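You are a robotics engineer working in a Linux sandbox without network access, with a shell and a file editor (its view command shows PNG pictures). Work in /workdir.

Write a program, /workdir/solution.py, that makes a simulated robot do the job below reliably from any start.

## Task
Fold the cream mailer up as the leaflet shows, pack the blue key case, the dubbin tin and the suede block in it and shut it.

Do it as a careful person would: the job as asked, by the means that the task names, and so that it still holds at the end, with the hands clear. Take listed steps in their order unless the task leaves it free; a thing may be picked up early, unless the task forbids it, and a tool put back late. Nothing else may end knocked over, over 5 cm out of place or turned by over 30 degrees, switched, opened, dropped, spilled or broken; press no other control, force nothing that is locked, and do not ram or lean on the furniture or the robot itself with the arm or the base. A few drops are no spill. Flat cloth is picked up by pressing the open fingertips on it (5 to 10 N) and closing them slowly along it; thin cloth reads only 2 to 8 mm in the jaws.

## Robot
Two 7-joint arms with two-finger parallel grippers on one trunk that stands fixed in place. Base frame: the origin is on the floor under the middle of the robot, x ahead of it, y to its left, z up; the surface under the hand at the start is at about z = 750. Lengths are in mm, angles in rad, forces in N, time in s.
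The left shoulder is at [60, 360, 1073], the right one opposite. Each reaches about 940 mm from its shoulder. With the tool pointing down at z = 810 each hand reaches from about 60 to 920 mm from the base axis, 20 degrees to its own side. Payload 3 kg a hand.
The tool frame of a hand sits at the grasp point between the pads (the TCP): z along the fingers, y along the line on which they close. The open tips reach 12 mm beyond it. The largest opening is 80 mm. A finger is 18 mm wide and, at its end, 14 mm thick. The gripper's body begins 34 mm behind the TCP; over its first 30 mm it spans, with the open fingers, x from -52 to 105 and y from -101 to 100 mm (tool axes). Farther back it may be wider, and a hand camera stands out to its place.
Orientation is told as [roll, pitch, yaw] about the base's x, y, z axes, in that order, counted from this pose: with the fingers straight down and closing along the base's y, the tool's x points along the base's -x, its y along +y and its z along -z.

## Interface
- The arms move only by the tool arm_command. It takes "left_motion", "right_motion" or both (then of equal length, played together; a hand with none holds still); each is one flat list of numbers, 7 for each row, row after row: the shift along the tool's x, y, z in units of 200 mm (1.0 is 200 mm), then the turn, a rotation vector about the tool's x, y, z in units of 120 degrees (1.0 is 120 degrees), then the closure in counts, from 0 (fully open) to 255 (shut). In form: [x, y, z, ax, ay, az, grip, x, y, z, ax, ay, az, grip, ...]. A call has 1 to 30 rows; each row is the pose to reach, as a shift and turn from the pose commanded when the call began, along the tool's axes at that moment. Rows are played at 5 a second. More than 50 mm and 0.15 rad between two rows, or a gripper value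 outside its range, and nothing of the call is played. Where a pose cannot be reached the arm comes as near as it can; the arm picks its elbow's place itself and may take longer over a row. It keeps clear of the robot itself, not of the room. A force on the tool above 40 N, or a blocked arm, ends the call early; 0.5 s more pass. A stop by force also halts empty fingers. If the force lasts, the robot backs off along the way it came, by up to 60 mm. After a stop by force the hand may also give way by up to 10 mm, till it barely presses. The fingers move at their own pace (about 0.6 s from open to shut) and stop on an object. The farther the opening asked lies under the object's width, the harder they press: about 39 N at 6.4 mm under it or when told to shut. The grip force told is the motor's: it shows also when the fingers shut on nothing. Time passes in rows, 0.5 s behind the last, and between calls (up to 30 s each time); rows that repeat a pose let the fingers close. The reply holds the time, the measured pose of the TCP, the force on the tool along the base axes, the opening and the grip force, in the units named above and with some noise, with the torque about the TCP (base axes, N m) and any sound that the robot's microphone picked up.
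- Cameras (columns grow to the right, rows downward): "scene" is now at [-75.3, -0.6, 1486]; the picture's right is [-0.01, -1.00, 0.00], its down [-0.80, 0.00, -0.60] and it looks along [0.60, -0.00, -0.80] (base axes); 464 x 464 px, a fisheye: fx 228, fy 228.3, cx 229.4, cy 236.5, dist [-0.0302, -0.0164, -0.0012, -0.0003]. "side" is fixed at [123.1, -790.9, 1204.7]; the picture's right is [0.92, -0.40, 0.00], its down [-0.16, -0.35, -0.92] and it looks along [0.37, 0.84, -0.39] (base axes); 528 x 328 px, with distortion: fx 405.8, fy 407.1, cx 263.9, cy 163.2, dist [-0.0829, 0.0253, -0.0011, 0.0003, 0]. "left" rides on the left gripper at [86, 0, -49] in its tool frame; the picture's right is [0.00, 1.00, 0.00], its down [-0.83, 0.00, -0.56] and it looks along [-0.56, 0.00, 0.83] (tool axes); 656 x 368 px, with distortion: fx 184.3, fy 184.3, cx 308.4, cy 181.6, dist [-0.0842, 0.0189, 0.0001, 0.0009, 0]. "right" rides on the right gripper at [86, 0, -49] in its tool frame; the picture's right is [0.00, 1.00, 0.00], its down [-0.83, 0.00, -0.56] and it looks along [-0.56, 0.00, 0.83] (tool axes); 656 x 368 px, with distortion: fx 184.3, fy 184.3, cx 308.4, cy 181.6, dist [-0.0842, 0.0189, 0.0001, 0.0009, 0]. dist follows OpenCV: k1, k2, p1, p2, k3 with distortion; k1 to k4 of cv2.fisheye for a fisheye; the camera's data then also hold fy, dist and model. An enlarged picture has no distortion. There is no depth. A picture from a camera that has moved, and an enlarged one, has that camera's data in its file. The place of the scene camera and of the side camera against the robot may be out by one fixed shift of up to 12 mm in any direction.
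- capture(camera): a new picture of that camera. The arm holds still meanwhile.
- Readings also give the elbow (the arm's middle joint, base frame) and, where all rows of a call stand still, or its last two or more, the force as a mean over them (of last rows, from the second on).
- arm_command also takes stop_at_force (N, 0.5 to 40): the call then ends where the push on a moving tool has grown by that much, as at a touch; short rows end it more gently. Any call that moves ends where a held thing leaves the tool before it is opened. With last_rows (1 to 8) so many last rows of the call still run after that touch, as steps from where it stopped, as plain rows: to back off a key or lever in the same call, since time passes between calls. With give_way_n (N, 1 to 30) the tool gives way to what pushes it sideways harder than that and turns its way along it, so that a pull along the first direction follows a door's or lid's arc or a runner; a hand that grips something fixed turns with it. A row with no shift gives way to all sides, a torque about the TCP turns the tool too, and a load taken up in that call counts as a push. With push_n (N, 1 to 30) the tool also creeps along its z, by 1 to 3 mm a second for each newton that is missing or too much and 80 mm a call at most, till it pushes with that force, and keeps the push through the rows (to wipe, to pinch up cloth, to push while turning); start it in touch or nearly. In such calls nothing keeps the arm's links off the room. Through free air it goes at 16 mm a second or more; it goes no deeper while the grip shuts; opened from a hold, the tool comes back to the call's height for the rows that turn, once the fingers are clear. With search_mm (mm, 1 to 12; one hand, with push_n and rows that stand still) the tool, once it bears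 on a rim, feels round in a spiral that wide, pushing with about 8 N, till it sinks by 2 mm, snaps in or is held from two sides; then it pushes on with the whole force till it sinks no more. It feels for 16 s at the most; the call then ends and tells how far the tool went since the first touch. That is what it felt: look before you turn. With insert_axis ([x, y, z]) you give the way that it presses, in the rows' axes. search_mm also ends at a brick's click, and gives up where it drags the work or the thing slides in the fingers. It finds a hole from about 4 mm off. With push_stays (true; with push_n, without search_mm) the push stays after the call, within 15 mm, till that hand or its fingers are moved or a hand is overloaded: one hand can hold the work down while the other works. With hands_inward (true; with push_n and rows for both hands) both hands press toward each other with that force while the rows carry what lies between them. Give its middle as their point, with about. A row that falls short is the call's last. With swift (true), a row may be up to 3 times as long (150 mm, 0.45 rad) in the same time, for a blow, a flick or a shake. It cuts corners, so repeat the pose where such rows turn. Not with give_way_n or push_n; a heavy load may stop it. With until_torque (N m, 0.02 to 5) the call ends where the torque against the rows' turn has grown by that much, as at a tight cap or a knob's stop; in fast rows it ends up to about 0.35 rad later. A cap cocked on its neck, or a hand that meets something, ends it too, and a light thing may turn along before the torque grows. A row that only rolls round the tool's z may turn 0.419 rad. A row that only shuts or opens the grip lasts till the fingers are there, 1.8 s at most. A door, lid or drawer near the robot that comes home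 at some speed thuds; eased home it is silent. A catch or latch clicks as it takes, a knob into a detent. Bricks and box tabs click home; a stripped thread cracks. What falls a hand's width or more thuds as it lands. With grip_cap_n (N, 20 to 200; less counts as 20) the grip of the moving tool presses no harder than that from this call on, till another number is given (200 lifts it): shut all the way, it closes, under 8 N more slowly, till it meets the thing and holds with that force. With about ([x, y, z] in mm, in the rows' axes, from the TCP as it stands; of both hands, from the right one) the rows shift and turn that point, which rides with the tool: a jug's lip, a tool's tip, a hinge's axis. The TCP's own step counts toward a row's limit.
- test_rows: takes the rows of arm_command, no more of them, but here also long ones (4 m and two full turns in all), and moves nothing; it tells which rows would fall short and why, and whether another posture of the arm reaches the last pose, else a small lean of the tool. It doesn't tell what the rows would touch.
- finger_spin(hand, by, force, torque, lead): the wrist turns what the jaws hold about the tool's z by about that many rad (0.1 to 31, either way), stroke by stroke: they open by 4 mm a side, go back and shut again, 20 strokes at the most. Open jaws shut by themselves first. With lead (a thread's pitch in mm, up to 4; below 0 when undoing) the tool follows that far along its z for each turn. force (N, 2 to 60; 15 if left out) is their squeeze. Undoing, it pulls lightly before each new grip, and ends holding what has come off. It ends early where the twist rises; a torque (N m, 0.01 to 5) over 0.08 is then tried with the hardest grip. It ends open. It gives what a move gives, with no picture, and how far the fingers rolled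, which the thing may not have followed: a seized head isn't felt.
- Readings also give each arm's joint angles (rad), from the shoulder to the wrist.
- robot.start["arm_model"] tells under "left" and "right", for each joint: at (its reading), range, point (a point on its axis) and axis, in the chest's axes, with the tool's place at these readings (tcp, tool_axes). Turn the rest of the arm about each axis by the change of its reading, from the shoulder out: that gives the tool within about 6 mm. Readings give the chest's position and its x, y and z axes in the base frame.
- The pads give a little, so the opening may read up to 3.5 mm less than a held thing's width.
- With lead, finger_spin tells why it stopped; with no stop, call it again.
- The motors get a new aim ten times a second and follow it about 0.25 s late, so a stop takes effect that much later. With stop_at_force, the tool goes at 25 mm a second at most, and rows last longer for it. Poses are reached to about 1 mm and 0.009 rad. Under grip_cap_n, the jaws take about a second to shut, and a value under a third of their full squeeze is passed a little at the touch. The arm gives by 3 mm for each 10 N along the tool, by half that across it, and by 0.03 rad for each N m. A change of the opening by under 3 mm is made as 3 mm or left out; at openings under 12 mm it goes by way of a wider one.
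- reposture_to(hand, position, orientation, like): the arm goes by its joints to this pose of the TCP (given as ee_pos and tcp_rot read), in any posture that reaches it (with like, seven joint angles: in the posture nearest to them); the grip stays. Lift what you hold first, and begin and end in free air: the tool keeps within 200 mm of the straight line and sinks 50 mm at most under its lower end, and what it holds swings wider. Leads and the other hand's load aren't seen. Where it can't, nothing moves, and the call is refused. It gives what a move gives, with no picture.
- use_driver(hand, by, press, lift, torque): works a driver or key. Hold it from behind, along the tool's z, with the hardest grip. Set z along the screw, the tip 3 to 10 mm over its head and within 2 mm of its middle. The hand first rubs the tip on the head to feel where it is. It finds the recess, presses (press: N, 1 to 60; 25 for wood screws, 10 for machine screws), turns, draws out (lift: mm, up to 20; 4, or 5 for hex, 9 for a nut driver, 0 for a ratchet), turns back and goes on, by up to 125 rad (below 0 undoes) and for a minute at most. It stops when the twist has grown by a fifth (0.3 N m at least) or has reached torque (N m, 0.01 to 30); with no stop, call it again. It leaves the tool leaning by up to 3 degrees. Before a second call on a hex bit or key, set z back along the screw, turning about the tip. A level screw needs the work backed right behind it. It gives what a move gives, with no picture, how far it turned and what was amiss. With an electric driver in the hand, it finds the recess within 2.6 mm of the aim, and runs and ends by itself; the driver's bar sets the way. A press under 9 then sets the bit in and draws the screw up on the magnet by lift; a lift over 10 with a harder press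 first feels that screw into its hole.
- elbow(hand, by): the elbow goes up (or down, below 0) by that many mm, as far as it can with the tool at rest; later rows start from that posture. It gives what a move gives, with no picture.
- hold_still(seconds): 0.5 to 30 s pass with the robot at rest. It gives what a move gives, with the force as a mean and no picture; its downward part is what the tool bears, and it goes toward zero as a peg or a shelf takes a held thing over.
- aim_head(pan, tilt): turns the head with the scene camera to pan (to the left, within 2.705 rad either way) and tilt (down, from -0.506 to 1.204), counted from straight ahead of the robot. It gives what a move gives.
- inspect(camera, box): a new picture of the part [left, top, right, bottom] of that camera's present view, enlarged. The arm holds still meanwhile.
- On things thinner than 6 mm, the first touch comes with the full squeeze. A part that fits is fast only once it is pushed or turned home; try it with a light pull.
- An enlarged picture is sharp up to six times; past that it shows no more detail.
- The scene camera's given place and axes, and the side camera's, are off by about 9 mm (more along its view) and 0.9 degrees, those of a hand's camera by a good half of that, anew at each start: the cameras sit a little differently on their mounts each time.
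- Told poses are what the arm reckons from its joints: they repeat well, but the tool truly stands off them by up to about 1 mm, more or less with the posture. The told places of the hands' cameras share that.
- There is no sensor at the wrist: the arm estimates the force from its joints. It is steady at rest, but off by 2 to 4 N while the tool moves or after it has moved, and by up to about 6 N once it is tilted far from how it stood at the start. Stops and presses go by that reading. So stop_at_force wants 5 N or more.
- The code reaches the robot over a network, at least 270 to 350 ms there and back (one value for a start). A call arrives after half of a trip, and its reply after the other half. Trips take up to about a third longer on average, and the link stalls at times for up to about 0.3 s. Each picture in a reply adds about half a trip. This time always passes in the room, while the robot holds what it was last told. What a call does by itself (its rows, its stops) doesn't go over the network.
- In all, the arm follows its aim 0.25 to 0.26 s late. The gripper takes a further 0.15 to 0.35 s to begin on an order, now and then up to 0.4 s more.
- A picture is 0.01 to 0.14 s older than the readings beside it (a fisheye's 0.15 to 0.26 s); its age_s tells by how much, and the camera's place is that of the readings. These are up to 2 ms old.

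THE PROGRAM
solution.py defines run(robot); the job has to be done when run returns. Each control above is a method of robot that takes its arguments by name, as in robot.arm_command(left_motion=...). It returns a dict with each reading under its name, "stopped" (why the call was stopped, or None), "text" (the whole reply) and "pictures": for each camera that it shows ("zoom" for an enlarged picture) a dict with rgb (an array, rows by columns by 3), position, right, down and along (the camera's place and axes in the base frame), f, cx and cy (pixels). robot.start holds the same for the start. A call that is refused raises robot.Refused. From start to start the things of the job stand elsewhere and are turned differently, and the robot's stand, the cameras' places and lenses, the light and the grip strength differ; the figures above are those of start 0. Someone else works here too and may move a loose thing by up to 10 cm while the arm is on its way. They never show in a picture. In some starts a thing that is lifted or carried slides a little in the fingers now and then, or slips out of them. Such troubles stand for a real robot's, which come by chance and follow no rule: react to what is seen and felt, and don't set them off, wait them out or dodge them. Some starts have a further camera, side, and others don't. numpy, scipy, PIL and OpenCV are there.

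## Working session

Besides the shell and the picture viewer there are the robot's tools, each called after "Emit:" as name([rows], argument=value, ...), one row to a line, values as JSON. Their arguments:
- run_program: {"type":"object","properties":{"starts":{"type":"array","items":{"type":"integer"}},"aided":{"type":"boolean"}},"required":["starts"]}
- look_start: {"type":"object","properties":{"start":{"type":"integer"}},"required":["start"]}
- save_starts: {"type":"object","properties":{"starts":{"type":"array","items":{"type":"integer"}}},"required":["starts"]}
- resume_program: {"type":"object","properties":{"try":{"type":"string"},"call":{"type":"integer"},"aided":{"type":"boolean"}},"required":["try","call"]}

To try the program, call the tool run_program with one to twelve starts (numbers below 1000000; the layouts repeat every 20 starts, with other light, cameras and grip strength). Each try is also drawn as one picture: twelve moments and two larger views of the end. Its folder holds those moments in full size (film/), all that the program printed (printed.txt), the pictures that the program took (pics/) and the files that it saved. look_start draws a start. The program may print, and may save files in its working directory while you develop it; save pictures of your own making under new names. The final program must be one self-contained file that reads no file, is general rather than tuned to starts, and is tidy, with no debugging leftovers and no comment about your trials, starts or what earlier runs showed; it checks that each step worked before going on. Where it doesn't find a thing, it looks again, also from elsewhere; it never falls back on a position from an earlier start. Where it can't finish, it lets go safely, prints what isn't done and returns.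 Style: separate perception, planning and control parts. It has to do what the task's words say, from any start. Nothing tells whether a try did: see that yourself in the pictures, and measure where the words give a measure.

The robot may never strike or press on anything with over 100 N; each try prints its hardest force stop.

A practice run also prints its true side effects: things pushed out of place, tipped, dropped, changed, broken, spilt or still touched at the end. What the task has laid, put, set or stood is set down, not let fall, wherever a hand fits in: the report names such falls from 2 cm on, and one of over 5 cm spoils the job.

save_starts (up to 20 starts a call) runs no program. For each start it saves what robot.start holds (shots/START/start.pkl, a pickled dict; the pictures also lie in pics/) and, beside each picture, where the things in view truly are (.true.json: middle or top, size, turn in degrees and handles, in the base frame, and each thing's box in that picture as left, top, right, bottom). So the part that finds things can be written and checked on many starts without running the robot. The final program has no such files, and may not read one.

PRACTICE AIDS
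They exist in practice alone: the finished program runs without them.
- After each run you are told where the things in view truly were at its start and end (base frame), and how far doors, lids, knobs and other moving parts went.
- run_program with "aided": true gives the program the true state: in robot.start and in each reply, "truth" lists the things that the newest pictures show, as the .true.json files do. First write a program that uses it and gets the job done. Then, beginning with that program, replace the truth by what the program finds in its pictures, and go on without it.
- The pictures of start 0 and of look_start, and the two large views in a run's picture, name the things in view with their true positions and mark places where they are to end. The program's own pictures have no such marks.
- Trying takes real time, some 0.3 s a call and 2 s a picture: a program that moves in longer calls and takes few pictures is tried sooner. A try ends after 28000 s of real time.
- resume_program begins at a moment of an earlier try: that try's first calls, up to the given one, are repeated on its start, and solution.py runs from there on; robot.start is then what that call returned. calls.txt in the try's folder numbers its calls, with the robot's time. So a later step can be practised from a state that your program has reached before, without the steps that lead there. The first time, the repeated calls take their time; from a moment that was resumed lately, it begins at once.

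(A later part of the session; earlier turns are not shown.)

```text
truly, at the end (base frame, mm): cream mailer middle [519.0, 43.0, 751.0], turned -91.0 degrees; blue key case middle [519.0, 88.0, 761.0], turned 1.0 degrees; cream mailer inside top [523.0, 43.0, 753.0], turned -91.0 degrees; dubbin tin middle [517.0, 1.0, 761.0], turned 119.0 degrees; suede block middle [518.0, 45.0, 761.0], turned 180.0 degrees; cream mailer left wall top middle [521.0, 133.0, 813.0], turned to 88.6 degrees (shut 90.0, open 0.0); cream mailer left outer wall middle [521.0, 137.0, 782.0], turned to 89.5 degrees (shut 90.0, open 0.0); cream mailer left front ear middle [489.0, 134.0, 781.0], turned to 89.5 degrees (shut 90.0, open 0.0); cream mailer left lid wing middle [522.0, 122.0, 788.0], turned to 97.4 degrees (shut 90.0, open 0.0); cream mailer left inner wall middle [521.0, 130.0, 783.0], turned to 90.7 degrees (shut 90.0, open 0.0); cream mailer left back ear middle [552.0, 133.0, 780.0], turned to 89.5 degrees (shut 90.0, open 0.0); cream mailer right wall top middle [518.0, -47.0, 813.0], turned to 89.2 degrees (shut 90.0, open 0.0); cream mailer lid middle [520.0, 43.0, 811.0], turned to 91.5 degrees (shut 90.0, open 0.0); cream mailer right outer wall middle [518.0, -50.0, 782.0], turned to 89.5 degrees (shut 90.0, open 0.0); cream mailer right front ear middle [486.0, -46.0, 781.0], turned to 89.5 degrees (shut 90.0, open 0.0); cream mailer front wall middle [463.0, 44.0, 782.0], turned to 89.4 degrees (shut 90.0, open 0.0)
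truly, parts that move: cream mailer right lid wing turns from 90 (shut) to 0 (open) degrees: 0 at the start, 0 to 172 on the way, 103.2 at the end; cream mailer right back ear turns from 90 (shut) to 0 (open) degrees: 0 at the start, -28.5 to 151 on the way, 89.5 at the end; cream mailer lid turns from 90 (shut) to 0 (open) degrees: -0 at the start, -1.9 to 91.5 on the way, 91.5 at the end; cream mailer tuck flap turns from 90 (shut) to 0 (open) degrees: -0 at the start, -0 to 116 on the way, 88 at the end; cream mailer back wall turns from 90 (shut) to 0 (open) degrees: -0 at the start, -0.1 to 149.2 on the way, 90.5 at the end; cream mailer right wall top turns from 90 (shut) to 0 (open) degrees: 0 at the start, -0.2 to 90.6 on the way, 89.2 at the end; cream mailer right outer wall turns from 90 (shut) to 0 (open) degrees: -0 at the start, -0 to 90.4 on the way, 89.5 at the end; cream mailer right inner wall turns from 90 (shut) to 0 (open) degrees: 0 at the start, -0.1 to 108.2 on the way, 90 at the end
OK 965 s, real 1761 s

start 35: the program ran to its end; ended at 848 s after 429 calls; force stops 3, the hardest at 40 N; side effects: none; picture: runs/048_start35/film.png
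truly, at the start (base frame, mm): cream mailer middle [493.0, 52.0, 751.0], turned -66.0 degrees; blue key case middle [565.0, 358.0, 758.0], turned -45.0 degrees; cream mailer inside top [496.0, 53.0, 753.0], turned -66.0 degrees; dubbin tin middle [544.0, -228.0, 758.0], turned -55.0 degrees; suede block middle [666.0, -278.0, 758.0], turned 22.0 degrees; cream mailer left inner wall middle [414.0, 226.0, 751.0], turned to 0.0 degrees (shut 90.0, open 0.0); cream mailer left wall top middle [428.0, 196.0, 751.0], turned to 0.0 degrees (shut 90.0, open 0.0); cream mailer left back ear middle [524.0, 192.0, 751.0], turned to 0.0 degrees (shut 90.0, open 0.0); cream mailer left outer wall middle [442.0, 165.0, 751.0], turned to -0.0 degrees (shut 90.0, open 0.0); cream mailer right inner wall middle [571.0, -123.0, 751.0], turned to 0.0 degrees (shut 90.0, open 0.0); cream mailer right wall top middle [557.0, -92.0, 751.0], turned to 0.0 degrees (shut 90.0, open 0.0); cream mailer left lid wing middle [608.0, 218.0, 751.0], turned to 0.0 degrees (shut 90.0, open 0.0); cream mailer right front ear middle [461.0, -88.0, 751.0], turned to -0.0 degrees (shut 90.0, open 0.0); cream mailer right outer wall middle [543.0, -61.0, 751.0], turned to -0.0 degrees (shut 90.0, open 0.0); cream mailer left front ear middle [367.0, 121.0, 751.0], turned to -0.0 degrees (shut 90.0, open 0.0); cream mailer back wall middle [572.0, 87.0, 751.0], turned to -0.0 degrees (shut 90.0, open 0.0)
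truly, at the end (base frame, mm): cream mailer middle [517.0, 11.0, 751.0], turned -94.0 degrees; blue key case middle [517.0, 58.0, 761.0], turned -2.0 degrees; cream mailer inside top [521.0, 11.0, 753.0], turned -94.0 degrees; dubbin tin middle [512.0, -29.0, 761.0], turned -34.0 degrees; suede block middle [516.0, 12.0, 761.0], turned -3.0 degrees; cream mailer left wall top middle [523.0, 101.0, 812.0], turned to 91.2 degrees (shut 90.0, open 0.0); cream mailer right wall top middle [510.0, -79.0, 813.0], turned to 87.3 degrees (shut 90.0, open 0.0); cream mailer left front ear middle [491.0, 103.0, 781.0], turned to 89.5 degrees (shut 90.0, open 0.0); cream mailer left outer wall middle [523.0, 105.0, 782.0], turned to 89.5 degrees (shut 90.0, open 0.0); cream mailer left lid wing middle [523.0, 90.0, 788.0], turned to 98.1 degrees (shut 90.0, open 0.0); cream mailer left inner wall middle [523.0, 97.0, 782.0], turned to 88.1 degrees (shut 90.0, open 0.0); cream mailer left back ear middle [554.0, 99.0, 780.0], turned to 89.5 degrees (shut 90.0, open 0.0); cream mailer right outer wall middle [510.0, -82.0, 782.0], turned to 89.5 degrees (shut 90.0, open 0.0); cream mailer right front ear middle [478.0, -76.0, 781.0], turned to 89.5 degrees (shut 90.0, open 0.0); cream mailer right inner wall middle [510.0, -75.0, 783.0], turned to 92.0 degrees (shut 90.0, open 0.0); cream mailer right lid wing middle [512.0, -65.0, 788.0], turned to 103.2 degrees (shut 90.0, open 0.0)
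truly, parts that move: cream mailer left inner wall turns from 90 (shut) to 0 (open) degrees: 0 at the start, 0 to 106 on the way, 88.1 at the end; cream mailer left wall top turns from 90 (shut) to 0 (open) degrees: 0 at the start, -0.1 to 91.7 on the way, 91.2 at the end; cream mailer left back ear turns from 90 (shut) to 0 (open) degrees: 0 at the start, -20.5 to 151.3 on the way, 89.5 at the end; cream mailer left outer wall turns from 90 (shut) to 0 (open) degrees: -0 at the start, -0 to 90.4 on the way, 89.5 at the end; cream mailer right inner wall turns from 90 (shut) to 0 (open) degrees: 0 at the start, -0.1 to 113.6 on the way, 92 at the end; cream mailer right wall top turns from 90 (shut) to 0 (open) degrees: 0 at the start, -0.1 to 89.8 on the way, 87.3 at the end; cream mailer left lid wing turns from 90 (shut) to 0 (open) degrees: 0 at the start, 0 to 172 on the way, 98.1 at the end; cream mailer right front ear turns from 90 (shut) to 0 (open) degrees: -0 at the start, -13.8 to 161.7 on the way, 89.5 at the end
OK 846 s, real 1556 s

start 36: the program ran to its end; ended at 253 s after 142 calls; force stops 0; side effects: none; picture: runs/048_start36/film.png
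truly, at the start (base frame, mm): cream mailer middle [417.0, 24.0, 751.0], turned -65.0 degrees; blue key case middle [768.0, 326.0, 758.0], turned -165.0 degrees; cream mailer inside top [421.0, 26.0, 753.0], turned -65.0 degrees; dubbin tin middle [486.0, -256.0, 758.0], turned -19.0 degrees; suede block middle [556.0, -249.0, 758.0], turned 77.0 degrees; cream mailer left lid wing middle [529.0, 193.0, 751.0], turned to 0.0 degrees (shut 90.0, open 0.0); cream mailer tuck flap middle [647.0, 133.0, 751.0], turned to -0.0 degrees (shut 90.0, open 0.0); cream mailer lid middle [573.0, 98.0, 751.0], turned to -0.0 degrees (shut 90.0, open 0.0); cream mailer left back ear middle [445.0, 165.0, 751.0], turned to 0.0 degrees (shut 90.0, open 0.0); leaflet middle [784.0, -25.0, 895.0], turned -94.0 degrees; cream mailer back wall middle [496.0, 62.0, 751.0], turned to -0.0 degrees (shut 90.0, open 0.0); cream mailer right inner wall middle [499.0, -149.0, 751.0], turned to 0.0 degrees (shut 90.0, open 0.0); cream mailer right lid wing middle [618.0, 4.0, 751.0], turned to 0.0 degrees (shut 90.0, open 0.0); cream mailer left wall top middle [350.0, 167.0, 751.0], turned to 0.0 degrees (shut 90.0, open 0.0); cream mailer left outer wall middle [364.0, 136.0, 751.0], turned to -0.0 degrees (shut 90.0, open 0.0); cream mailer left inner wall middle [335.0, 197.0, 751.0], turned to 0.0 degrees (shut 90.0, open 0.0)
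truly, at the end (base frame, mm): cream mailer middle [357.0, 2.0, 752.0], turned -89.0 degrees; blue key case middle [768.0, 326.0, 758.0], turned -165.0 degrees; cream mailer inside top [361.0, 2.0, 753.0], turned -89.0 degrees; dubbin tin middle [642.0, -304.0, 758.0], turned 0.0 degrees; suede block middle [742.0, -323.0, 758.0], turned 90.0 degrees; cream mailer left inner wall middle [353.0, 193.0, 752.0], turned to 0.2 degrees (shut 90.0, open 0.0); cream mailer left wall top middle [353.0, 159.0, 752.0], turned to -0.1 degrees (shut 90.0, open 0.0); cream mailer left front ear middle [285.0, 115.0, 778.0], turned to 0.0 degrees (shut 90.0, open 0.0); cream mailer left outer wall middle [354.0, 126.0, 752.0], turned to -0.1 degrees (shut 90.0, open 0.0); cream mailer front wall middle [287.0, 0.0, 779.0], turned to 64.2 degrees (shut 90.0, open 0.0); cream mailer left back ear middle [440.0, 118.0, 752.0], turned to 0.1 degrees (shut 90.0, open 0.0); cream mailer back wall middle [444.0, 3.0, 752.0], turned to -0.1 degrees (shut 90.0, open 0.0); cream mailer right front ear middle [290.0, -115.0, 778.0], turned to 0.0 degrees (shut 90.0, open 0.0); cream mailer left lid wing middle [528.0, 110.0, 752.0], turned to 0.1 degrees (shut 90.0, open 0.0); cream mailer right outer wall middle [359.0, -122.0, 752.0], turned to 0.0 degrees (shut 90.0, open 0.0); cream mailer right back ear middle [445.0, -111.0, 752.0], turned to 0.3 degrees (shut 90.0, open 0.0)
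truly, parts that move: cream mailer left lid wing turns from 90 (shut) to 0 (open) degrees: 0 at the start, 0 to 0.2 on the way, 0.1 at the end; cream mailer tuck flap turns from 90 (shut) to 0 (open) degrees: -0 at the start, -0 to -0 on the way, 0 at the end; cream mailer lid turns from 90 (shut) to 0 (open) degrees: -0 at the start, -0 to 0.3 on the way, 0.2 at the end; cream mailer left back ear turns from 90 (shut) to 0 (open) degrees: 0 at the start, 0 to 0.1 on the way, 0.1 at the end; cream mailer back wall turns from 90 (shut) to 0 (open) degrees: -0 at the start, -0.2 to -0 on the way, -0.1 at the end; cream mailer right inner wall turns from 90 (shut) to 0 (open) degrees: 0 at the start, 0 to 0 on the way, -0 at the end; cream mailer right lid wing turns from 90 (shut) to 0 (open) degrees: 0 at the start, 0 to 0.1 on the way, 0.1 at the end; cream mailer left wall top turns from 90 (shut) to 0 (open) degrees: 0 at the start, -0.1 to 0.1 on the way, -0.1 at the end
FAILED step 2 the front wall springs back call 138

start 24: the program ran to its end; ended at 863 s after 432 calls; force stops 0; side effects: none; picture: runs/048_start24/film.png
truly, at the start (base frame, mm): cream mailer middle [497.0, 30.0, 751.0], turned -178.0 degrees; blue key case middle [624.0, 351.0, 758.0], turned 118.0 degrees; cream mailer inside top [497.0, 26.0, 753.0], turned -178.0 degrees; dubbin tin middle [708.0, -251.0, 758.0], turned -173.0 degrees; suede block middle [307.0, -217.0, 758.0], turned 91.0 degrees; cream mailer front wall middle [494.0, 117.0, 751.0], turned to 0.0 degrees (shut 90.0, open 0.0); cream mailer left front ear middle [609.0, 119.0, 751.0], turned to -0.0 degrees (shut 90.0, open 0.0); cream mailer left outer wall middle [621.0, 34.0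, 751.0], turned to -0.0 degrees (shut 90.0, open 0.0); leaflet middle [814.0, 124.0, 895.0], turned -88.0 degrees; cream mailer left lid wing middle [606.0, -140.0, 751.0], turned to 0.0 degrees (shut 90.0, open 0.0); cream mailer left wall top middle [654.0, 35.0, 751.0], turned to 0.0 degrees (shut 90.0, open 0.0); cream mailer right front ear middle [379.0, 113.0, 751.0], turned to -0.0 degrees (shut 90.0, open 0.0); cream mailer tuck flap middle [503.0, -224.0, 751.0], turned to -0.0 degrees (shut 90.0, open 0.0); cream mailer left inner wall middle [688.0, 35.0, 751.0], turned to 0.0 degrees (shut 90.0, open 0.0); cream mailer lid middle [501.0, -142.0, 751.0], turned to -0.0 degrees (shut 90.0, open 0.0); cream mailer left back ear middle [614.0, -52.0, 751.0], turned to 0.0 degrees (shut 90.0, open 0.0)
truly, at the end (base frame, mm): cream mailer middle [521.0, 13.0, 751.0], turned -94.0 degrees; blue key case middle [524.0, 56.0, 761.0], turned 177.0 degrees; cream mailer inside top [525.0, 12.0, 753.0], turned -94.0 degrees; dubbin tin middle [518.0, -32.0, 761.0], turned 177.0 degrees; suede block middle [520.0, 12.0, 761.0], turned -5.0 degrees; cream mailer left wall top middle [527.0, 103.0, 813.0], turned to 89.4 degrees (shut 90.0, open 0.0); cream mailer right wall top middle [515.0, -77.0, 813.0], turned to 87.9 degrees (shut 90.0, open 0.0); cream mailer left front ear middle [496.0, 105.0, 781.0], turned to 89.5 degrees (shut 90.0, open 0.0); cream mailer left outer wall middle [527.0, 106.0, 782.0], turned to 89.5 degrees (shut 90.0, open 0.0); cream mailer left lid wing middle [528.0, 93.0, 788.0], turned to 92.6 degrees (shut 90.0, open 0.0); cream mailer left inner wall middle [527.0, 99.0, 783.0], turned to 90.0 degrees (shut 90.0, open 0.0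); cream mailer left back ear middle [558.0, 101.0, 780.0], turned to 89.5 degrees (shut 90.0, open 0.0); cream mailer right outer wall middle [515.0, -81.0, 782.0], turned to 89.5 degrees (shut 90.0, open 0.0); cream mailer right front ear middle [484.0, -75.0, 781.0], turned to 89.5 degrees (shut 90.0, open 0.0); cream mailer right inner wall middle [516.0, -74.0, 783.0], turned to 91.4 degrees (shut 90.0, open 0.0); cream mailer right lid wing middle [517.0, -64.0, 788.0], turned to 103.2 degrees (shut 90.0, open 0.0)
truly, parts that move: cream mailer front wall turns from 90 (shut) to 0 (open) degrees: 0 at the start, 0 to 145.6 on the way, 89.6 at the end; cream mailer left front ear turns from 90 (shut) to 0 (open) degrees: -0 at the start, -18.4 to 162.7 on the way, 89.5 at the end; cream mailer left outer wall turns from 90 (shut) to 0 (open) degrees: -0 at the start, -0.1 to 90.4 on the way, 89.5 at the end; cream mailer left lid wing turns from 90 (shut) to 0 (open) degrees: 0 at the start, -0.2 to 172 on the way, 92.6 at the end; cream mailer left wall top turns from 90 (shut) to 0 (open) degrees: 0 at the start, -0.2 to 90.3 on the way, 89.4 at the end; cream mailer right front ear turns from 90 (shut) to 0 (open) degrees: -0 at the start, -18.4 to 163.6 on the way, 89.5 at the end; cream mailer tuck flap turns from 90 (shut) to 0 (open) degrees: -0 at the start, -0 to 134.4 on the way, 88.1 at the end; cream mailer left inner wall turns from 90 (shut) to 0 (open) degrees: 0 at the start, 0 to 110.5 on the way, 90 at the end
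OK 862 s, real 1547 s

start 31: the program ran to its end; ended at 1157 s after 601 calls; force stops 2, the hardest at 40 N; side effects: none; picture: runs/048_start31/film.png
truly, at the start (base frame, mm): cream mailer middle [625.0, -182.0, 751.0], turned -5.0 degrees; blue key case middle [537.0, 274.0, 758.0], turned -47.0 degrees; cream mailer inside top [625.0, -178.0, 753.0], turned -5.0 degrees; dubbin tin middle [462.0, -381.0, 758.0], turned 15.0 degrees; suede block middle [774.0, -329.0, 758.0], turned 27.0 degrees; cream mailer lid middle [640.0, -10.0, 751.0], turned to -0.0 degrees (shut 90.0, open 0.0); cream mailer tuck flap middle [647.0, 71.0, 751.0], turned to -0.0 degrees (shut 90.0, open 0.0); cream mailer left lid wing middle [535.0, -1.0, 751.0], turned to 0.0 degrees (shut 90.0, open 0.0); cream mailer back wall middle [632.0, -95.0, 751.0], turned to -0.0 degrees (shut 90.0, open 0.0); cream mailer right lid wing middle [744.0, -19.0, 751.0], turned to 0.0 degrees (shut 90.0, open 0.0); cream mailer left back ear middle [518.0, -87.0, 751.0], turned to 0.0 degrees (shut 90.0, open 0.0); leaflet middle [910.0, 26.0, 895.0], turned -86.0 degrees; cream mailer right back ear middle [747.0, -107.0, 751.0], turned to 0.0 degrees (shut 90.0, open 0.0); cream mailer left front ear middle [503.0, -258.0, 751.0], turned to -0.0 degrees (shut 90.0, open 0.0); cream mailer left outer wall middle [501.0, -172.0, 751.0], turned to -0.0 degrees (shut 90.0, open 0.0); cream mailer left wall top middle [468.0, -169.0, 751.0], turned to 0.0 degrees (shut 90.0, open 0.0)
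truly, at the end (base frame, mm): cream mailer middle [525.0, 2.0, 751.0], turned -97.0 degrees; blue key case middle [529.0, 45.0, 761.0], turned -5.0 degrees; cream mailer inside top [529.0, 1.0, 753.0], turned -97.0 degrees; dubbin tin middle [516.0, -39.0, 761.0], turned 24.0 degrees; suede block middle [522.0, 3.0, 761.0], turned 175.0 degrees
truly, parts that move: cream mailer lid turns from 90 (shut) to 0 (open) degrees: -0 at the start, -1.8 to 86.4 on the way, 46.8 at the end; cream mailer tuck flap turns from 90 (shut) to 0 (open) degrees: -0 at the start, -0 to 115.7 on the way, 60.8 at the end; cream mailer left lid wing turns from 90 (shut) to 0 (open) degrees: 0 at the start, 0 to 172 on the way, 100.2 at the end; cream mailer back wall turns from 90 (shut) to 0 (open) degrees: -0 at the start, -0 to 148.1 on the way, 91.2 at the end; cream mailer right lid wing turns from 90 (shut) to 0 (open) degrees: 0 at the start, 0 to 172 on the way, 103.1 at the end; cream mailer left back ear turns from 90 (shut) to 0 (open) degrees: 0 at the start, -25.7 to 151.2 on the way, 89.5 at the end; cream mailer right back ear turns from 90 (shut) to 0 (open) degrees: 0 at the start, -25.7 to 151.2 on the way, 89.5 at the end; cream mailer left front ear turns from 90 (shut) to 0 (open) degrees: -0 at the start, -13.3 to 163.4 on the way, 89.5 at the end
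FAILED step 9 the lid stands open call 597

start 34: the program ran to its end; ended at 369 s after 205 calls; force stops 2, the hardest at 40 N; side effects: none; picture: runs/048_start34/film.png
truly, at the start (base frame, mm): cream mailer middle [530.0, 0.0, 751.0], turned 67.0 degrees; blue key case middle [587.0, 334.0, 758.0], turned 70.0 degrees; cream mailer inside top [526.0, 1.0, 753.0], turned 67.0 degrees; dubbin tin middle [401.0, -285.0, 758.0], turned -69.0 degrees; suede block middle [619.0, -249.0, 758.0], turned 6.0 degrees; cream mailer left inner wall middle [454.0, -176.0, 751.0], turned to 0.0 degrees (shut 90.0, open 0.0); cream mailer left wall top middle [467.0, -145.0, 751.0], turned to 0.0 degrees (shut 90.0, open 0.0); cream mailer left front ear middle [563.0, -140.0, 751.0], turned to -0.0 degrees (shut 90.0, open 0.0); cream mailer left outer wall middle [480.0, -114.0, 751.0], turned to -0.0 degrees (shut 90.0, open 0.0); cream mailer left back ear middle [406.0, -72.0, 751.0], turned to 0.0 degrees (shut 90.0, open 0.0); cream mailer front wall middle [609.0, -35.0, 751.0], turned to 0.0 degrees (shut 90.0, open 0.0); cream mailer right back ear middle [497.0, 139.0, 751.0], turned to 0.0 degrees (shut 90.0, open 0.0); cream mailer right inner wall middle [606.0, 175.0, 751.0], turned to 0.0 degrees (shut 90.0, open 0.0); cream mailer right wall top middle [593.0, 144.0, 751.0], turned to 0.0 degrees (shut 90.0, open 0.0); cream mailer right lid wing middle [413.0, 164.0, 751.0], turned to 0.0 degrees (shut 90.0, open 0.0); cream mailer right outer wall middle [579.0, 113.0, 751.0], turned to -0.0 degrees (shut 90.0, open 0.0)
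truly, at the end (base frame, mm): cream mailer middle [490.0, 23.0, 752.0], turned 64.0 degrees; blue key case middle [617.0, 331.0, 758.0], turned -180.0 degrees; cream mailer inside top [486.0, 25.0, 753.0], turned 64.0 degrees; dubbin tin middle [595.0, -351.0, 758.0], turned -60.0 degrees; suede block middle [667.0, -280.0, 758.0], turned 0.0 degrees; cream mailer front wall middle [568.0, -15.0, 752.0], turned to 0.1 degrees (shut 90.0, open 0.0); cream mailer right front ear middle [617.0, 89.0, 752.0], turned to 0.2 degrees (shut 90.0, open 0.0); cream mailer right outer wall middle [544.0, 134.0, 752.0], turned to 0.1 degrees (shut 90.0, open 0.0); cream mailer left front ear middle [517.0, -118.0, 752.0], turned to 0.1 degrees (shut 90.0, open 0.0); cream mailer left outer wall middle [436.0, -89.0, 752.0], turned to 0.0 degrees (shut 90.0, open 0.0); cream mailer back wall middle [411.0, 61.0, 752.0], turned to -0.0 degrees (shut 90.0, open 0.0); cream mailer right wall top middle [559.0, 165.0, 752.0], turned to 0.0 degrees (shut 90.0, open 0.0); cream mailer right back ear middle [463.0, 164.0, 752.0], turned to 0.3 degrees (shut 90.0, open 0.0); cream mailer left wall top middle [421.0, -119.0, 752.0], turned to -0.0 degrees (shut 90.0, open 0.0); cream mailer right inner wall middle [573.0, 195.0, 752.0], turned to 0.0 degrees (shut 90.0, open 0.0); cream mailer left back ear middle [363.0, -43.0, 752.0], turned to 0.1 degrees (shut 90.0, open 0.0)
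truly, parts that move: cream mailer left inner wall turns from 90 (shut) to 0 (open) degrees: 0 at the start, 0 to 0 on the way, -0 at the end; cream mailer left wall top turns from 90 (shut) to 0 (open) degrees: 0 at the start, 0 to 0 on the way, -0 at the end; cream mailer left front ear turns from 90 (shut) to 0 (open) degrees: -0 at the start, -0 to 0.1 on the way, 0.1 at the end; cream mailer left outer wall turns from 90 (shut) to 0 (open) degrees: -0 at the start, -0 to 0.1 on the way, 0 at the end; cream mailer left back ear turns from 90 (shut) to 0 (open) degrees: 0 at the start, 0 to 0.1 on the way, 0.1 at the end; cream mailer front wall turns from 90 (shut) to 0 (open) degrees: 0 at the start, 0 to 1.1 on the way, 0.1 at the end; cream mailer right back ear turns from 90 (shut) to 0 (open) degrees: 0 at the start, 0 to 0.4 on the way, 0.3 at the end; cream mailer right inner wall turns from 90 (shut) to 0 (open) degrees: 0 at the start, 0 to 0 on the way, 0 at the end
FAILED step 2 the front flap stays flat call 201

start 29: the program ran to its end; ended at 363 s after 205 calls; force stops 1, the hardest at 40 N; side effects: none; picture: runs/048_start29/film.png
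truly, at the start (base frame, mm): cream mailer middle [514.0, 136.0, 751.0], turned 147.0 degrees; blue key case middle [490.0, 380.0, 758.0], turned 68.0 degrees; cream mailer inside top [511.0, 133.0, 753.0], turned 147.0 degrees; dubbin tin middle [646.0, -102.0, 758.0], turned -90.0 degrees; suede block middle [573.0, -176.0, 758.0], turned -5.0 degrees; cream mailer right front ear middle [463.0, 271.0, 751.0], turned to -0.0 degrees (shut 90.0, open 0.0); cream mailer right wall top middle [381.0, 222.0, 751.0], turned to 0.0 degrees (shut 90.0, open 0.0); cream mailer right outer wall middle [409.0, 204.0, 751.0], turned to -0.0 degrees (shut 90.0, open 0.0); cream mailer right inner wall middle [353.0, 240.0, 751.0], turned to 0.0 degrees (shut 90.0, open 0.0); cream mailer front wall middle [561.0, 209.0, 751.0], turned to 0.0 degrees (shut 90.0, open 0.0); cream mailer left lid wing middle [508.0, -66.0, 751.0], turned to 0.0 degrees (shut 90.0, open 0.0); cream mailer right back ear middle [371.0, 127.0, 751.0], turned to 0.0 degrees (shut 90.0, open 0.0); cream mailer tuck flap middle [376.0, -77.0, 751.0], turned to -0.0 degrees (shut 90.0, open 0.0); cream mailer lid middle [420.0, -9.0, 751.0], turned to -0.0 degrees (shut 90.0, open 0.0); cream mailer left back ear middle [564.0, 2.0, 751.0], turned to 0.0 degrees (shut 90.0, open 0.0); cream mailer back wall middle [466.0, 63.0, 751.0], turned to -0.0 degrees (shut 90.0, open 0.0)
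truly, at the end (base frame, mm): cream mailer middle [499.0, 109.0, 752.0], turned 149.0 degrees; blue key case middle [614.0, 403.0, 758.0], turned 180.0 degrees; cream mailer inside top [497.0, 106.0, 753.0], turned 149.0 degrees; dubbin tin middle [674.0, -179.0, 758.0], turned -90.0 degrees; suede block middle [764.0, -218.0, 758.0], turned 0.0 degrees; cream mailer front wall middle [545.0, 183.0, 752.0], turned to 0.1 degrees (shut 90.0, open 0.0); cream mailer left front ear middle [642.0, 122.0, 752.0], turned to 0.2 degrees (shut 90.0, open 0.0); leaflet middle [813.0, 140.0, 895.0], turned -91.0 degrees; cream mailer right front ear middle [446.0, 242.0, 752.0], turned to 0.1 degrees (shut 90.0, open 0.0); cream mailer left outer wall middle [605.0, 44.0, 752.0], turned to 0.2 degrees (shut 90.0, open 0.0); cream mailer right outer wall middle [393.0, 174.0, 752.0], turned to 0.1 degrees (shut 90.0, open 0.0); cream mailer back wall middle [454.0, 35.0, 752.0], turned to 0.0 degrees (shut 90.0, open 0.0); cream mailer left wall top middle [634.0, 27.0, 752.0], turned to -0.0 degrees (shut 90.0, open 0.0); cream mailer left back ear middle [552.0, -24.0, 752.0], turned to 0.0 degrees (shut 90.0, open 0.0); cream mailer right wall top middle [365.0, 192.0, 752.0], turned to -0.1 degrees (shut 90.0, open 0.0); cream mailer left inner wall middle [662.0, 9.0, 752.0], turned to -0.0 degrees (shut 90.0, open 0.0)
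truly, parts that move: cream mailer right front ear turns from 90 (shut) to 0 (open) degrees: -0 at the start, -0 to 0.1 on the way, 0.1 at the end; cream mailer right wall top turns from 90 (shut) to 0 (open) degrees: 0 at the start, -0.1 to 0 on the way, -0.1 at the end; cream mailer right outer wall turns from 90 (shut) to 0 (open) degrees: -0 at the start, -0 to 0.9 on the way, 0.1 at the end; cream mailer right inner wall turns from 90 (shut) to 0 (open) degrees: 0 at the start, -0.1 to 0 on the way, -0.1 at the end; cream mailer front wall turns from 90 (shut) to 0 (open) degrees: 0 at the start, 0 to 0.2 on the way, 0.1 at the end; cream mailer left lid wing turns from 90 (shut) to 0 (open) degrees: 0 at the start, 0 to 0 on the way, 0 at the end; cream mailer right back ear turns from 90 (shut) to 0 (open) degrees: 0 at the start, 0 to 0 on the way, 0 at the end; cream mailer tuck flap turns from 90 (shut) to 0 (open) degrees: -0 at the start, -0 to -0 on the way, -0 at the end
FAILED step 2 the front flap stays flat call 201
```

```bash
cd /workdir; ls runs/048_start21 | head -50 | tr '\n' ' '; for s in 29 34; do echo "=== $s"; sed -n '/STEP 2/,$p' runs/048_start$s/log.txt | cut -c1-170 | head -44; done
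```

```text
011_calib.pkl 014_thing.pkl 016_thing.pkl 018_thing.pkl 022_thing.pkl 028_thing.pkl 035_look.pkl 042_look.pkl 048_look.pkl 057_look.pkl 067_look.pkl 074_look.pkl 080_look.pkl 085_look.pkl 101_look.pkl 107_look.pkl 115_look.pkl 121_look.pkl 129_look.pkl 144_look.pkl 151_look.pkl 157_look.pkl 162_look.pkl 176_look.pkl 186_look.pkl 203_look.pkl 213_look.pkl 219_look.pkl 238_look.pkl 265_look.pkl 299_look.pkl calls.pkl calls.txt film film.png log.txt pics printed.txt solution.py state1.pkl state2.pkl state3.pkl state4.pkl state5.pkl === 29
== STEP 2 stand the front wall up (call 49)
#50 98s stand_by:1209 R(-208.6 384.1 387.9)(-0 1 1) w79.6 | (-1 0 1) y-0 t0  
#51 100s reposture left (52 -35 -42 134 -9 70 -72) (22 -26 -17 134 8 70 -86) (21 -26 -17 134 8 70 -86) 
#53 103s lever:1499 L(-14.5 -66.6 149.8)(-0 2 1) w79.9 | (-1 0 1) y-0 t0  
   look 0.0s at (513.6 136.4 147.2) 
#57 110s lever:1502 L(33.6 -82.8 2.4)(3 1 19) w64.6 | (0 3 1) y-0 t0  
#58 111s lever:1507 L(33.6 -82.8 1.7)(5 1 24) w64.9 | (0 3 1) y-0 t0  
#59 113s lever:1507 L(33.4 -82.6 2.1)(4 1 23) w64.9 | (0 3 1) y-0 t0  
#60 114s lever:1507 L(33.4 -82.7 1.7)(4 2 24) w64.9 | (0 3 1) y-0 t0  
#61 115s lever:1507 L(33.4 -82.7 2.2)(5 1 22) w64.6 | (0 3 1) y-0 t0  
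#62 118s lever:1509 L(32.8 -74.3 22.9)(-1 -4 20) w57.5 | (-1 2 1) y-0 t0  
#63 121s lever:1511 L(-14.4 -66.3 150.1)(-0 1 -0) w77.9 | (0 3 2) y-0 t0  
   look 0.0s at (512.4 133.6 147.2) 
#67 127s stand_by:1209 L(116.4 -119.6 388.1)(-0 1 0) w77.9 | (1 -0 2) y-0 t0  
#68 128s reposture left (33 -29 -27 134 2 69 -82) (22 -26 -17 134 8 70 -86) (22 -26 -17 134 8 70 -86) 
#70 132s lever:1499 L(-14.7 -64.7 150.1)(-1 1 2) w77.9 | (1 -0 2) y-0 t0  
   look 0.0s at (512.4 133.6 147.2) 
#74 139s lever:1502 L(34.3 -83.5 2.4)(6 -1 18) w65.6 | (0 1 1) y-0 t0  
#75 140s lever:1507 L(34.1 -83.4 1.5)(6 -0 22) w65.3 | (-1 2 1) y-0 t0  
#76 141s lever:1507 L(33.9 -83.4 1.7)(7 -0 24) w65.3 | (-1 2 1) y-0 t0  
#77 144s lever:1509 L(33.7 -74.6 22.6)(-2 -5 23) w58.1 | (-1 2 1) y-0 t0  
#78 147s lever:1511 L(-14.8 -66.4 150.7)(-1 1 -0) w77.5 | (0 2 1) y-0 t0  
   look 0.0s at (511.4 132.0 147.3) 
#82 153s stand_by:1209 L(115.8 -122.2 387.6)(-1 1 0) w77.5 | (0 0 1) y-0 t0  
#83 155s reposture left (33 -28 -27 134 2 69 -82) (22 -26 -17 134 8 70 -86) (21 -26 -17 134 8 70 -86) 
#85 158s lever:1499 L(-14.6 -65.7 150.1)(-1 1 1) w77.5 | (0 0 1) y-0 t0  
   look 0.0s at (511.4 132.0 147.3) 
#89 165s lever:1502 L(34.3 -83.0 2.4)(5 -1 19) w65.3 | (-0 1 1) y-0 t0  
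#90 166s lever:1507 L(34.2 -82.8 1.7)(6 -1 24) w65.3 | (-0 1 1) y-0 t0  
#91 169s lever:1509 L(33.5 -74.5 22.2)(-1 -4 23) w58.1 | (-1 2 1) y-0 t0  
#92 172s lever:1511 L(-15.1 -67.0 150.4)(-0 1 -1) w77.5 | (0 2 2) y-0 t0  
   look 0.0s at (510.4 130.2 147.3) 
#96 178s stand_by:1209 L(117.8 -124.1 387.0)(-1 1 1) w77.5 | (0 0 2) y-0 t0  
#97 179s reposture left (34 -29 -27 134 3 69 -82) (22 -26 -17 134 8 70 -86) (22 -26 -17 134 8 70 -86) 
#99 182s lever:1499 L(-14.0 -67.0 149.2)(-0 1 0) w77.5 | (0 0 2) y-0 t0  
   look 0.0s at (510.4 130.2 147.3) 
#103 190s lever:1502 L(34.7 -82.1 2.1)(6 1 20) w65.6 | (-0 3 1) y1 t0  
#104 191s lever:1507 L(34.5 -82.1 1.6)(7 2 22) w65.6 | (-0 3 1) y1 t0  
#105 194s lever:1509 L(34.5 -73.8 22.7)(2 -2 21) w58.8 | (-0 3 1) y1 t0  
#106 197s lever:1511 L(-14.7 -66.5 149.9)(-1 2 1) w77.9 | (-1 3 2) y1 t0  
   look 0.0s at (508.6 127.2 147.7) 
#110 202s stand_by:1209 L(114.6 -128.4 388.9)(-2 2 -0) w77.9 | (-0 -0 2) y0 t0  
#111 204s reposture left (33 -28 -27 134 3 70 -82) (22 -26 -17 134 8 70 -86) (22 -26 -17 134 8 70 -87) 
#113 207s lever:1499 L(-14.0 -67.0 148.8)(-1 2 -0) w77.9 | (-0 -0 2) y0 t0  
=== 34
== STEP 2 stand the front wall up (call 49)
#50 96s stand_by:1209 R(-292.4 -71.5 389.4)(-1 1 -2) w79.4 | (0 0 1) y0 t0  
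#52 100s lever:1499 R(14.6 -65.5 148.7)(-1 2 -0) w79.4 | (0 0 1) y0 t0  
   look 0.0s at (530.0 -0.4 66.8) 
#56 107s lever:1502 R(-34.9 -83.1 2.8)(-5 -0 15) w65.8 | (1 1 1) y-1 t0  
#57 108s lever:1507 R(-34.5 -83.2 1.4)(-5 2 23) w66.1 | (1 1 1) y-1 t0  
#58 110s lever:1507 R(-34.5 -83.3 1.8)(-6 2 23) w66.1 | (1 1 1) y-1 t0  
#59 111s lever:1507 R(-34.5 -83.3 1.4)(-6 3 23) w66.1 | (1 1 1) y-1 t0  
#60 112s lever:1507 R(-34.4 -83.4 1.7)(-4 4 23) w66.1 | (1 1 1) y-1 t0  
#61 113s lever:1509 R(-34.3 -82.9 1.9)(-1 1 1) w62.3 | (1 4 1) y-1 t0  !! stopped in row 3 (right hand): the force on the tool passed its limit at 40 N (the reading
#62 115s back_off:1287 R(-34.8 -83.6 7.3)(-0 0 -0) w80.1 | (1 5 1) y-1 t0  
#63 117s back_off:1287 R(-34.5 -83.7 148.1)(-1 1 -2) w80.1 | (1 5 1) y-1 t0  
   look 0.0s at (526.4 2.4 66.2) 
#68 123s stand_by:1209 R(-291.2 -79.0 389.4)(1 1 1) w80.1 | (-1 0 1) y-0 t0  
#70 127s lever:1499 R(15.7 -64.2 150.7)(-1 1 -2) w80.1 | (-1 0 1) y-0 t0  
   look 0.0s at (526.4 2.4 66.2) 
#74 134s lever:1502 R(-34.4 -83.4 2.7)(-4 2 15) w65.5 | (-0 2 1) y-0 t0  
#75 136s lever:1507 R(-34.0 -83.6 1.8)(-7 3 22) w65.8 | (-0 2 1) y-0 t0  
#76 137s lever:1507 R(-34.0 -83.6 1.8)(-7 3 21) w65.8 | (-0 2 1) y-0 t0  
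#77 138s lever:1507 R(-34.0 -83.6 2.2)(-7 3 22) w65.5 | (-0 2 1) y-0 t0  
#78 139s lever:1507 R(-34.0 -83.7 2.2)(-7 3 23) w65.8 | (-0 2 1) y-0 t0  
#79 143s lever:1509 R(-33.6 -75.2 22.9)(-6 -2 23) w59.5 | (1 2 1) y-0 t0 F=1 
#80 146s lever:1511 R(14.4 -66.6 150.4)(-2 1 -2) w77.7 | (1 5 2) y-0 t0 F=1 
   look 0.0s at (521.6 5.0 66.1) 
#84 151s stand_by:1209 R(-292.5 -83.9 388.4)(-1 0 -2) w77.7 | (0 -0 2) y-0 t0  
#86 155s lever:1499 R(14.4 -66.2 149.0)(0 0 -2) w77.7 | (0 -0 2) y-0 t0 F=1 
   look 0.0s at (521.6 5.0 66.1) 
#90 162s lever:1502 R(-34.5 -83.6 2.9)(-6 3 16) w66.5 | (0 2 1) y-0 t0  
#91 164s lever:1507 R(-34.4 -83.7 1.8)(-7 1 21) w66.1 | (0 2 1) y-0 t0  
#92 165s lever:1507 R(-34.3 -83.7 2.1)(-8 2 24) w66.1 | (0 2 1) y-0 t0  
#93 166s lever:1507 R(-34.2 -83.8 1.8)(-8 2 23) w66.1 | (0 2 1) y-0 t0  
#94 170s lever:1509 R(-33.7 -75.4 23.0)(-5 1 21) w59.8 | (1 1 1) y-0 t0  
#95 172s lever:1511 R(14.6 -66.5 150.0)(-1 1 -0) w78.0 | (-0 5 1) y-0 t0  
   look 0.0s at (517.4 7.0 65.8) 
#99 178s stand_by:1209 R(-293.1 -90.6 388.0)(0 -1 -0) w78.0 | (-0 0 1) y0 t0  
#101 182s lever:1499 R(14.8 -66.3 148.2)(-1 1 -0) w78.0 | (-0 0 1) y0 t0  
   look 0.0s at (517.4 7.0 65.8) 
#105 190s lever:1502 R(-34.7 -82.1 2.7)(-7 2 14) w65.5 | (-0 3 1) y0 t0  
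#106 191s lever:1507 R(-34.3 -82.2 1.7)(-8 2 22) w65.5 | (-0 3 1) y0 t0  
#107 192s lever:1507 R(-34.3 -82.4 2.1)(-7 3 22) w65.5 | (-0 3 1) y0 t0  
#108 193s lever:1507 R(-34.1 -82.3 1.7)(-8 4 24) w65.5 | (-0 3 1) y0 t0  
#109 195s lever:1507 R(-34.1 -82.4 2.1)(-6 4 23) w65.5 | (-0 3 1) y0 t0  
#110 198s lever:1509 R(-33.7 -74.0 22.9)(-5 -1 22) w58.8 | (-0 3 1) y0 t0  
#111 201s lever:1511 R(14.5 -65.8 150.5)(-1 -0 -2) w78.4 | (-0 6 1) y-1 t0  
```

```bash
cd /workdir; for s in 21 25 27 28 33 35 36 24 31; do echo -n "$s: "; grep -E "STEP [234]|lever:1509|lever:1511" runs/048_start$s/log.txt | awk '/STEP/{printf " | S%s ",$3} /lever:1509/{ if ($0 ~ /!!/) printf "! "; } /lever:1511/{m=""; for(i=1;i<=NF;i++) if ($i ~ /^[FT]=/) m=m $i; printf "[%s%s] ", substr($4,1,1), m}'; echo; done; grep -h "bench" runs/048_start*/log.txt
```

```text
21:  | S2 [RF=14] !  | S3 [LF=79T=9] [LF=79T=27]  | S4 
25:  | S2 [RF=11] ! ! 
27:  | S2 [RF=5] [RF=19] [RF=23]  | S3 [LF=79T=8] [LF=79T=26]  | S4 
28:  | S2 [LF=14] [LF=25]  | S3 [LF=80T=6] [LF=80T=21]  | S4 
33:  | S2 [LF=11] [LF=24]  | S3 [LF=79T=10] [LF=79T=27]  | S4 
35:  | S2 [RF=6] ! !  | S3 [LF=80] [LF=80T=6] [LF=80T=21]  | S4 
36:  | S2 [RF=9] [RF=24] 
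24:  | S2 [LF=8] [LF=23]  | S3 [LF=82T=3] [LF=82T=16] [LF=82T=24]  | S4 
31:  | S2 [R] [RF=1] [RF=11] [RF=19] !  | S3 [LF=79] [LF=79] [LF=79] [LF=79] [LF=79] [LF=79T=1] [LF=79T=6] [LF=79T=17] [LF=79T=27]  | S4 
   bench (294 -416 416 748 -165 790 265) near (383 0) far 490
   bench (254 -352 460 742 -83 726 347) near (363 0) far 490
   bench (266 -384 436 726 -55 708 375) near (348 0) far 490
   bench (314 -396 416 804 -197 810 233) near (430 0) far 490
   bench (306 -332 508 779 -116 789 320) near (409 28) far 490
   bench (274 -268 576 775 -68 782 376) near (404 94) far 490
   bench (362 -460 352 849 -195 827 235) near (430 0) far 490
   bench (266 -464 344 644 -391 736 39) near (337 -8) far 460
   bench (298 -320 512 800 -84 757 348) near (407 36) far 490
   bench (306 -420 396 797 -175 796 255) near (424 0) far 490
   bench (310 -396 448 803 -200 807 244) near (430 0) far 490
   bench (262 -364 464 706 -236 747 196) near (348 0) far 485
```

```bash
cd /workdir; for s in 25; do echo "=== $s"; sed -n '/STEP 2/,$p' runs/048_start$s/log.txt | cut -c1-190 | tail -32; done; echo; tail -12 runs/048_start32/log.txt | cut -c1-200
```

```text
=== 25
#140 259s reposture right (83 -63 -58 131 -38 83 -47) (37 -29 -30 134 1 70 -80) (36 -29 -29 134 1 69 -81) 
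#141 test right hand would fall short: row 14, 15, 16, 17, 18, 19 (row 14: the arm would meet the other arm; short by 9.0 mm and 0.0 rad; another posture of the arm reaches the las
#142 261s reposture right (36 -29 -29 134 1 69 -81) (-3 -25 4 133 18 72 -95) (-3 -25 4 133 17 72 -95) 
#143 test right hand would fall short: row 14, 15, 16, 17, 18, 19 (row 14: the arm would meet the other arm; short by 7.0 mm and 0.0 rad; another posture of the arm reaches the las
#144 265s reposture right (-3 -25 4 133 17 72 -95) (65 -43 -50 133 -19 73 -63) (63 -41 -49 133 -17 72 -65) 
#145 test right hand would fall short: row 15, 16, 17, 18 (row 15: the arm would meet the other arm; short by 10.0 mm and 0.0 rad; another posture of the arm reaches the last pose)
#146 269s crease:1577 L(-203.2 -0.2 5.2)(3 -4 16) w69.9 R(-34.7 -79.9 88.7)(2 1 2) w30.0 | (0 0 2) y0 t0 F=59 
#147 272s crease:1578 L(-203.3 0.1 5.2)(2 -1 17) w69.9 R(-35.3 -15.0 47.0)(0 -3 2) w30.3 | (0 2 2) y1 t0 F=120 right hand out of reach, approached as far as the arm can: row 15 (row 15: the 
#148 274s back_off:1287 L(-203.3 0.1 5.2)(2 -1 17) w69.9 R(-34.1 -14.9 52.8)(3 -1 0) w55.5 | (0 2 2) y1 t0 F=104 
#149 275s back_off:1287 L(-203.3 0.1 5.2)(2 -1 17) w69.9 R(-34.2 -14.0 64.2)(0 1 2) w55.1 | (0 3 2) y1 t0 F=64 right hand out of reach, approached as far as the arm can: row 1 (row 1: the ar
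   look 0.1s at (355.4 1.0 -89.0) F=62
#154 282s stand_by:1209 L(-203.4 1.2 5.2)(2 -2 17) w69.9 R(300.2 117.9 388.9)(1 1 2) w79.9 | (-0 -0 2) y0 t0 F=62 
#155 285s reposture right (-1 -25 3 134 17 72 -94) (70 -48 -53 133 -24 75 -59) (68 -46 -52 133 -22 74 -61) 
#156 test right hand would fall short: row 14, 15, 16, 17, 18, 19 (row 14: the arm would meet the other arm; short by 9.0 mm and 0.0 rad; another posture of the arm reaches the las
#157 287s reposture right (68 -46 -52 133 -22 74 -61) (44 -32 -36 134 -3 70 -77) (43 -31 -34 134 -3 70 -77) 
#158 test right hand would fall short: row 14, 15, 16, 17, 18, 19 (row 14: the arm would meet the other arm; short by 8.0 mm and 0.0 rad; another posture of the arm reaches the las
#159 290s reposture right (43 -31 -34 134 -3 70 -77) (-3 -25 4 133 18 72 -95) (-3 -25 4 133 17 72 -94) 
#160 test right hand would fall short: row 14, 15, 16, 17, 18, 19 (row 14: the arm would meet the other arm; short by 10.0 mm and 0.0 rad; another posture of the arm reaches the la
#161 292s reposture right (-3 -25 4 133 17 72 -94) (-35 -29 31 132 30 78 -106) (-33 -29 29 132 29 77 -105) 
#162 test right hand would fall short: row 15, 16, 17, 18 (row 15: the arm would meet the other arm; short by 7.0 mm and 0.0 rad; another posture of the arm reaches the last pose)
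#163 296s reposture right (-33 -29 29 132 29 77 -105) (70 -48 -53 133 -24 75 -59) (68 -46 -52 133 -22 74 -60) 
#164 test right hand would fall short: row 15, 16, 17, 18 (row 15: the arm would meet the other arm; short by 10.0 mm and 0.0 rad; another posture of the arm reaches the last pose)
#165 300s crease:1577 L(-203.4 1.2 5.3)(3 -2 17) w69.9 R(-33.8 -77.5 92.0)(2 0 3) w30.3 | (-0 -0 2) y0 t0 F=62 
#166 304s crease:1578 L(-203.4 1.3 5.3)(2 -2 17) w69.9 R(-35.0 -17.9 48.1)(-1 -2 3) w30.7 | (0 1 2) y0 t0 F=117 right hand out of reach, approached as far as the arm can: row 15 (row 15: the
#167 306s back_off:1287 L(-203.4 1.3 5.3)(2 -2 16) w69.9 R(-34.8 -18.4 54.3)(2 -0 1) w55.9 | (0 2 2) y0 t0 F=101 
#168 307s back_off:1287 L(-203.4 1.3 5.3)(2 -3 17) w69.9 R(-34.2 -17.3 65.6)(2 -0 2) w55.9 | (0 2 2) y0 t0 F=65 right hand out of reach, approached as far as the arm can: row 1 (row 1: the a
   look 0.0s at (356.8 1.0 -88.9) F=64
FAILED Failed('the front wall springs back')
#173 311s back_off:1287 L(-203.3 0.3 5.2)(3 -2 17) w79.9 | (-0 -1 2) y-0 t0 F=64 left hand out of reach, approached as far as the arm can: row 1 (row 1: the arm would meet the other arm; sho
#174 312s back_off:1287 L(-203.3 0.3 5.2)(3 -2 17) w79.9 | (-0 -1 2) y-0 t0 F=64 left hand out of reach, approached as far as the arm can: row 1 (row 1: the arm would meet the other arm; sho
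#175 314s back_off:1287 L(-203.3 0.3 5.2)(3 -2 17) w79.9 R(-34.5 -18.9 65.6)(1 -0 2) w79.5 | (-0 -1 2) y-0 t0 F=64 right hand out of reach, approached as far as the arm can: row 1 (row 1: th
#176 315s back_off:1287 L(-203.3 0.3 5.2)(3 -2 17) w79.9 R(-34.5 -19.0 65.6)(2 -0 2) w79.5 | (-0 -1 2) y-0 t0 F=64 right hand out of reach, approached as far as the arm can: row 1 (row 1: th

#46 85s pick_up:1444 R(431.9 -89.8 7.9)(-1 -1 0) w27.2 | (0 0 1) y0 t0  
#47 93s park:1461 R(-246.9 -115.8 8.1)(0 -2 -0) w27.2 | (0 0 1) y0 t0  
#48 95s park:1465 R(-245.2 -82.5 97.6)(1 -1 -1) w54.2 | (0 0 1) y0 t0  right hand out of reach, approached as far as the arm can: row 6 (row 6: the arm would meet the other arm; short by 4.0 mm and 0.
#49 97s back_off:1287 R(-245.4 -82.6 97.6)(1 -1 -0) w79.2 | (0 0 1) y0 t0  right hand out of reach, approached as far as the arm can: row 1 (row 1: the arm would meet the other arm; short by 6.0 mm an
#50 98s back_off:1287 R(-245.4 -82.6 97.6)(1 -1 -0) w79.2 | (0 0 1) y0 t0  right hand out of reach, approached as far as the arm can: row 1 (row 1: the arm would meet the other arm; short by 19.0 mm a
   look 0.0s at (439.2 43.2 -87.7) 
#55 102s stand_by:1209 R(-245.7 -81.6 97.6)(1 -1 -1) w79.2 | (0 -0 1) y-0 t0  right hand out of reach, approached as far as the arm can: row 1 (row 1: the arm would meet the other arm; short by 37.0 m
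FAILED Refused('it found no way there; nothing moved')
#56 104s back_off:1287 L(-252.3 51.6 394.7)(0 1 -2) w80.0 | (0 -0 1) y-0 t0  
#57 106s back_off:1287 L(-271.1 53.0 531.7)(0 0 -2) w80.0 | (0 -0 1) y-0 t0  
#58 107s back_off:1287 R(-245.5 -81.6 104.0)(1 -1 -1) w79.2 | (0 -0 1) y-0 t0  
#59 110s back_off:1287 R(-245.2 -58.2 240.1)(1 -1 -0) w79.2 | (0 -0 1) y-0 t0  
```

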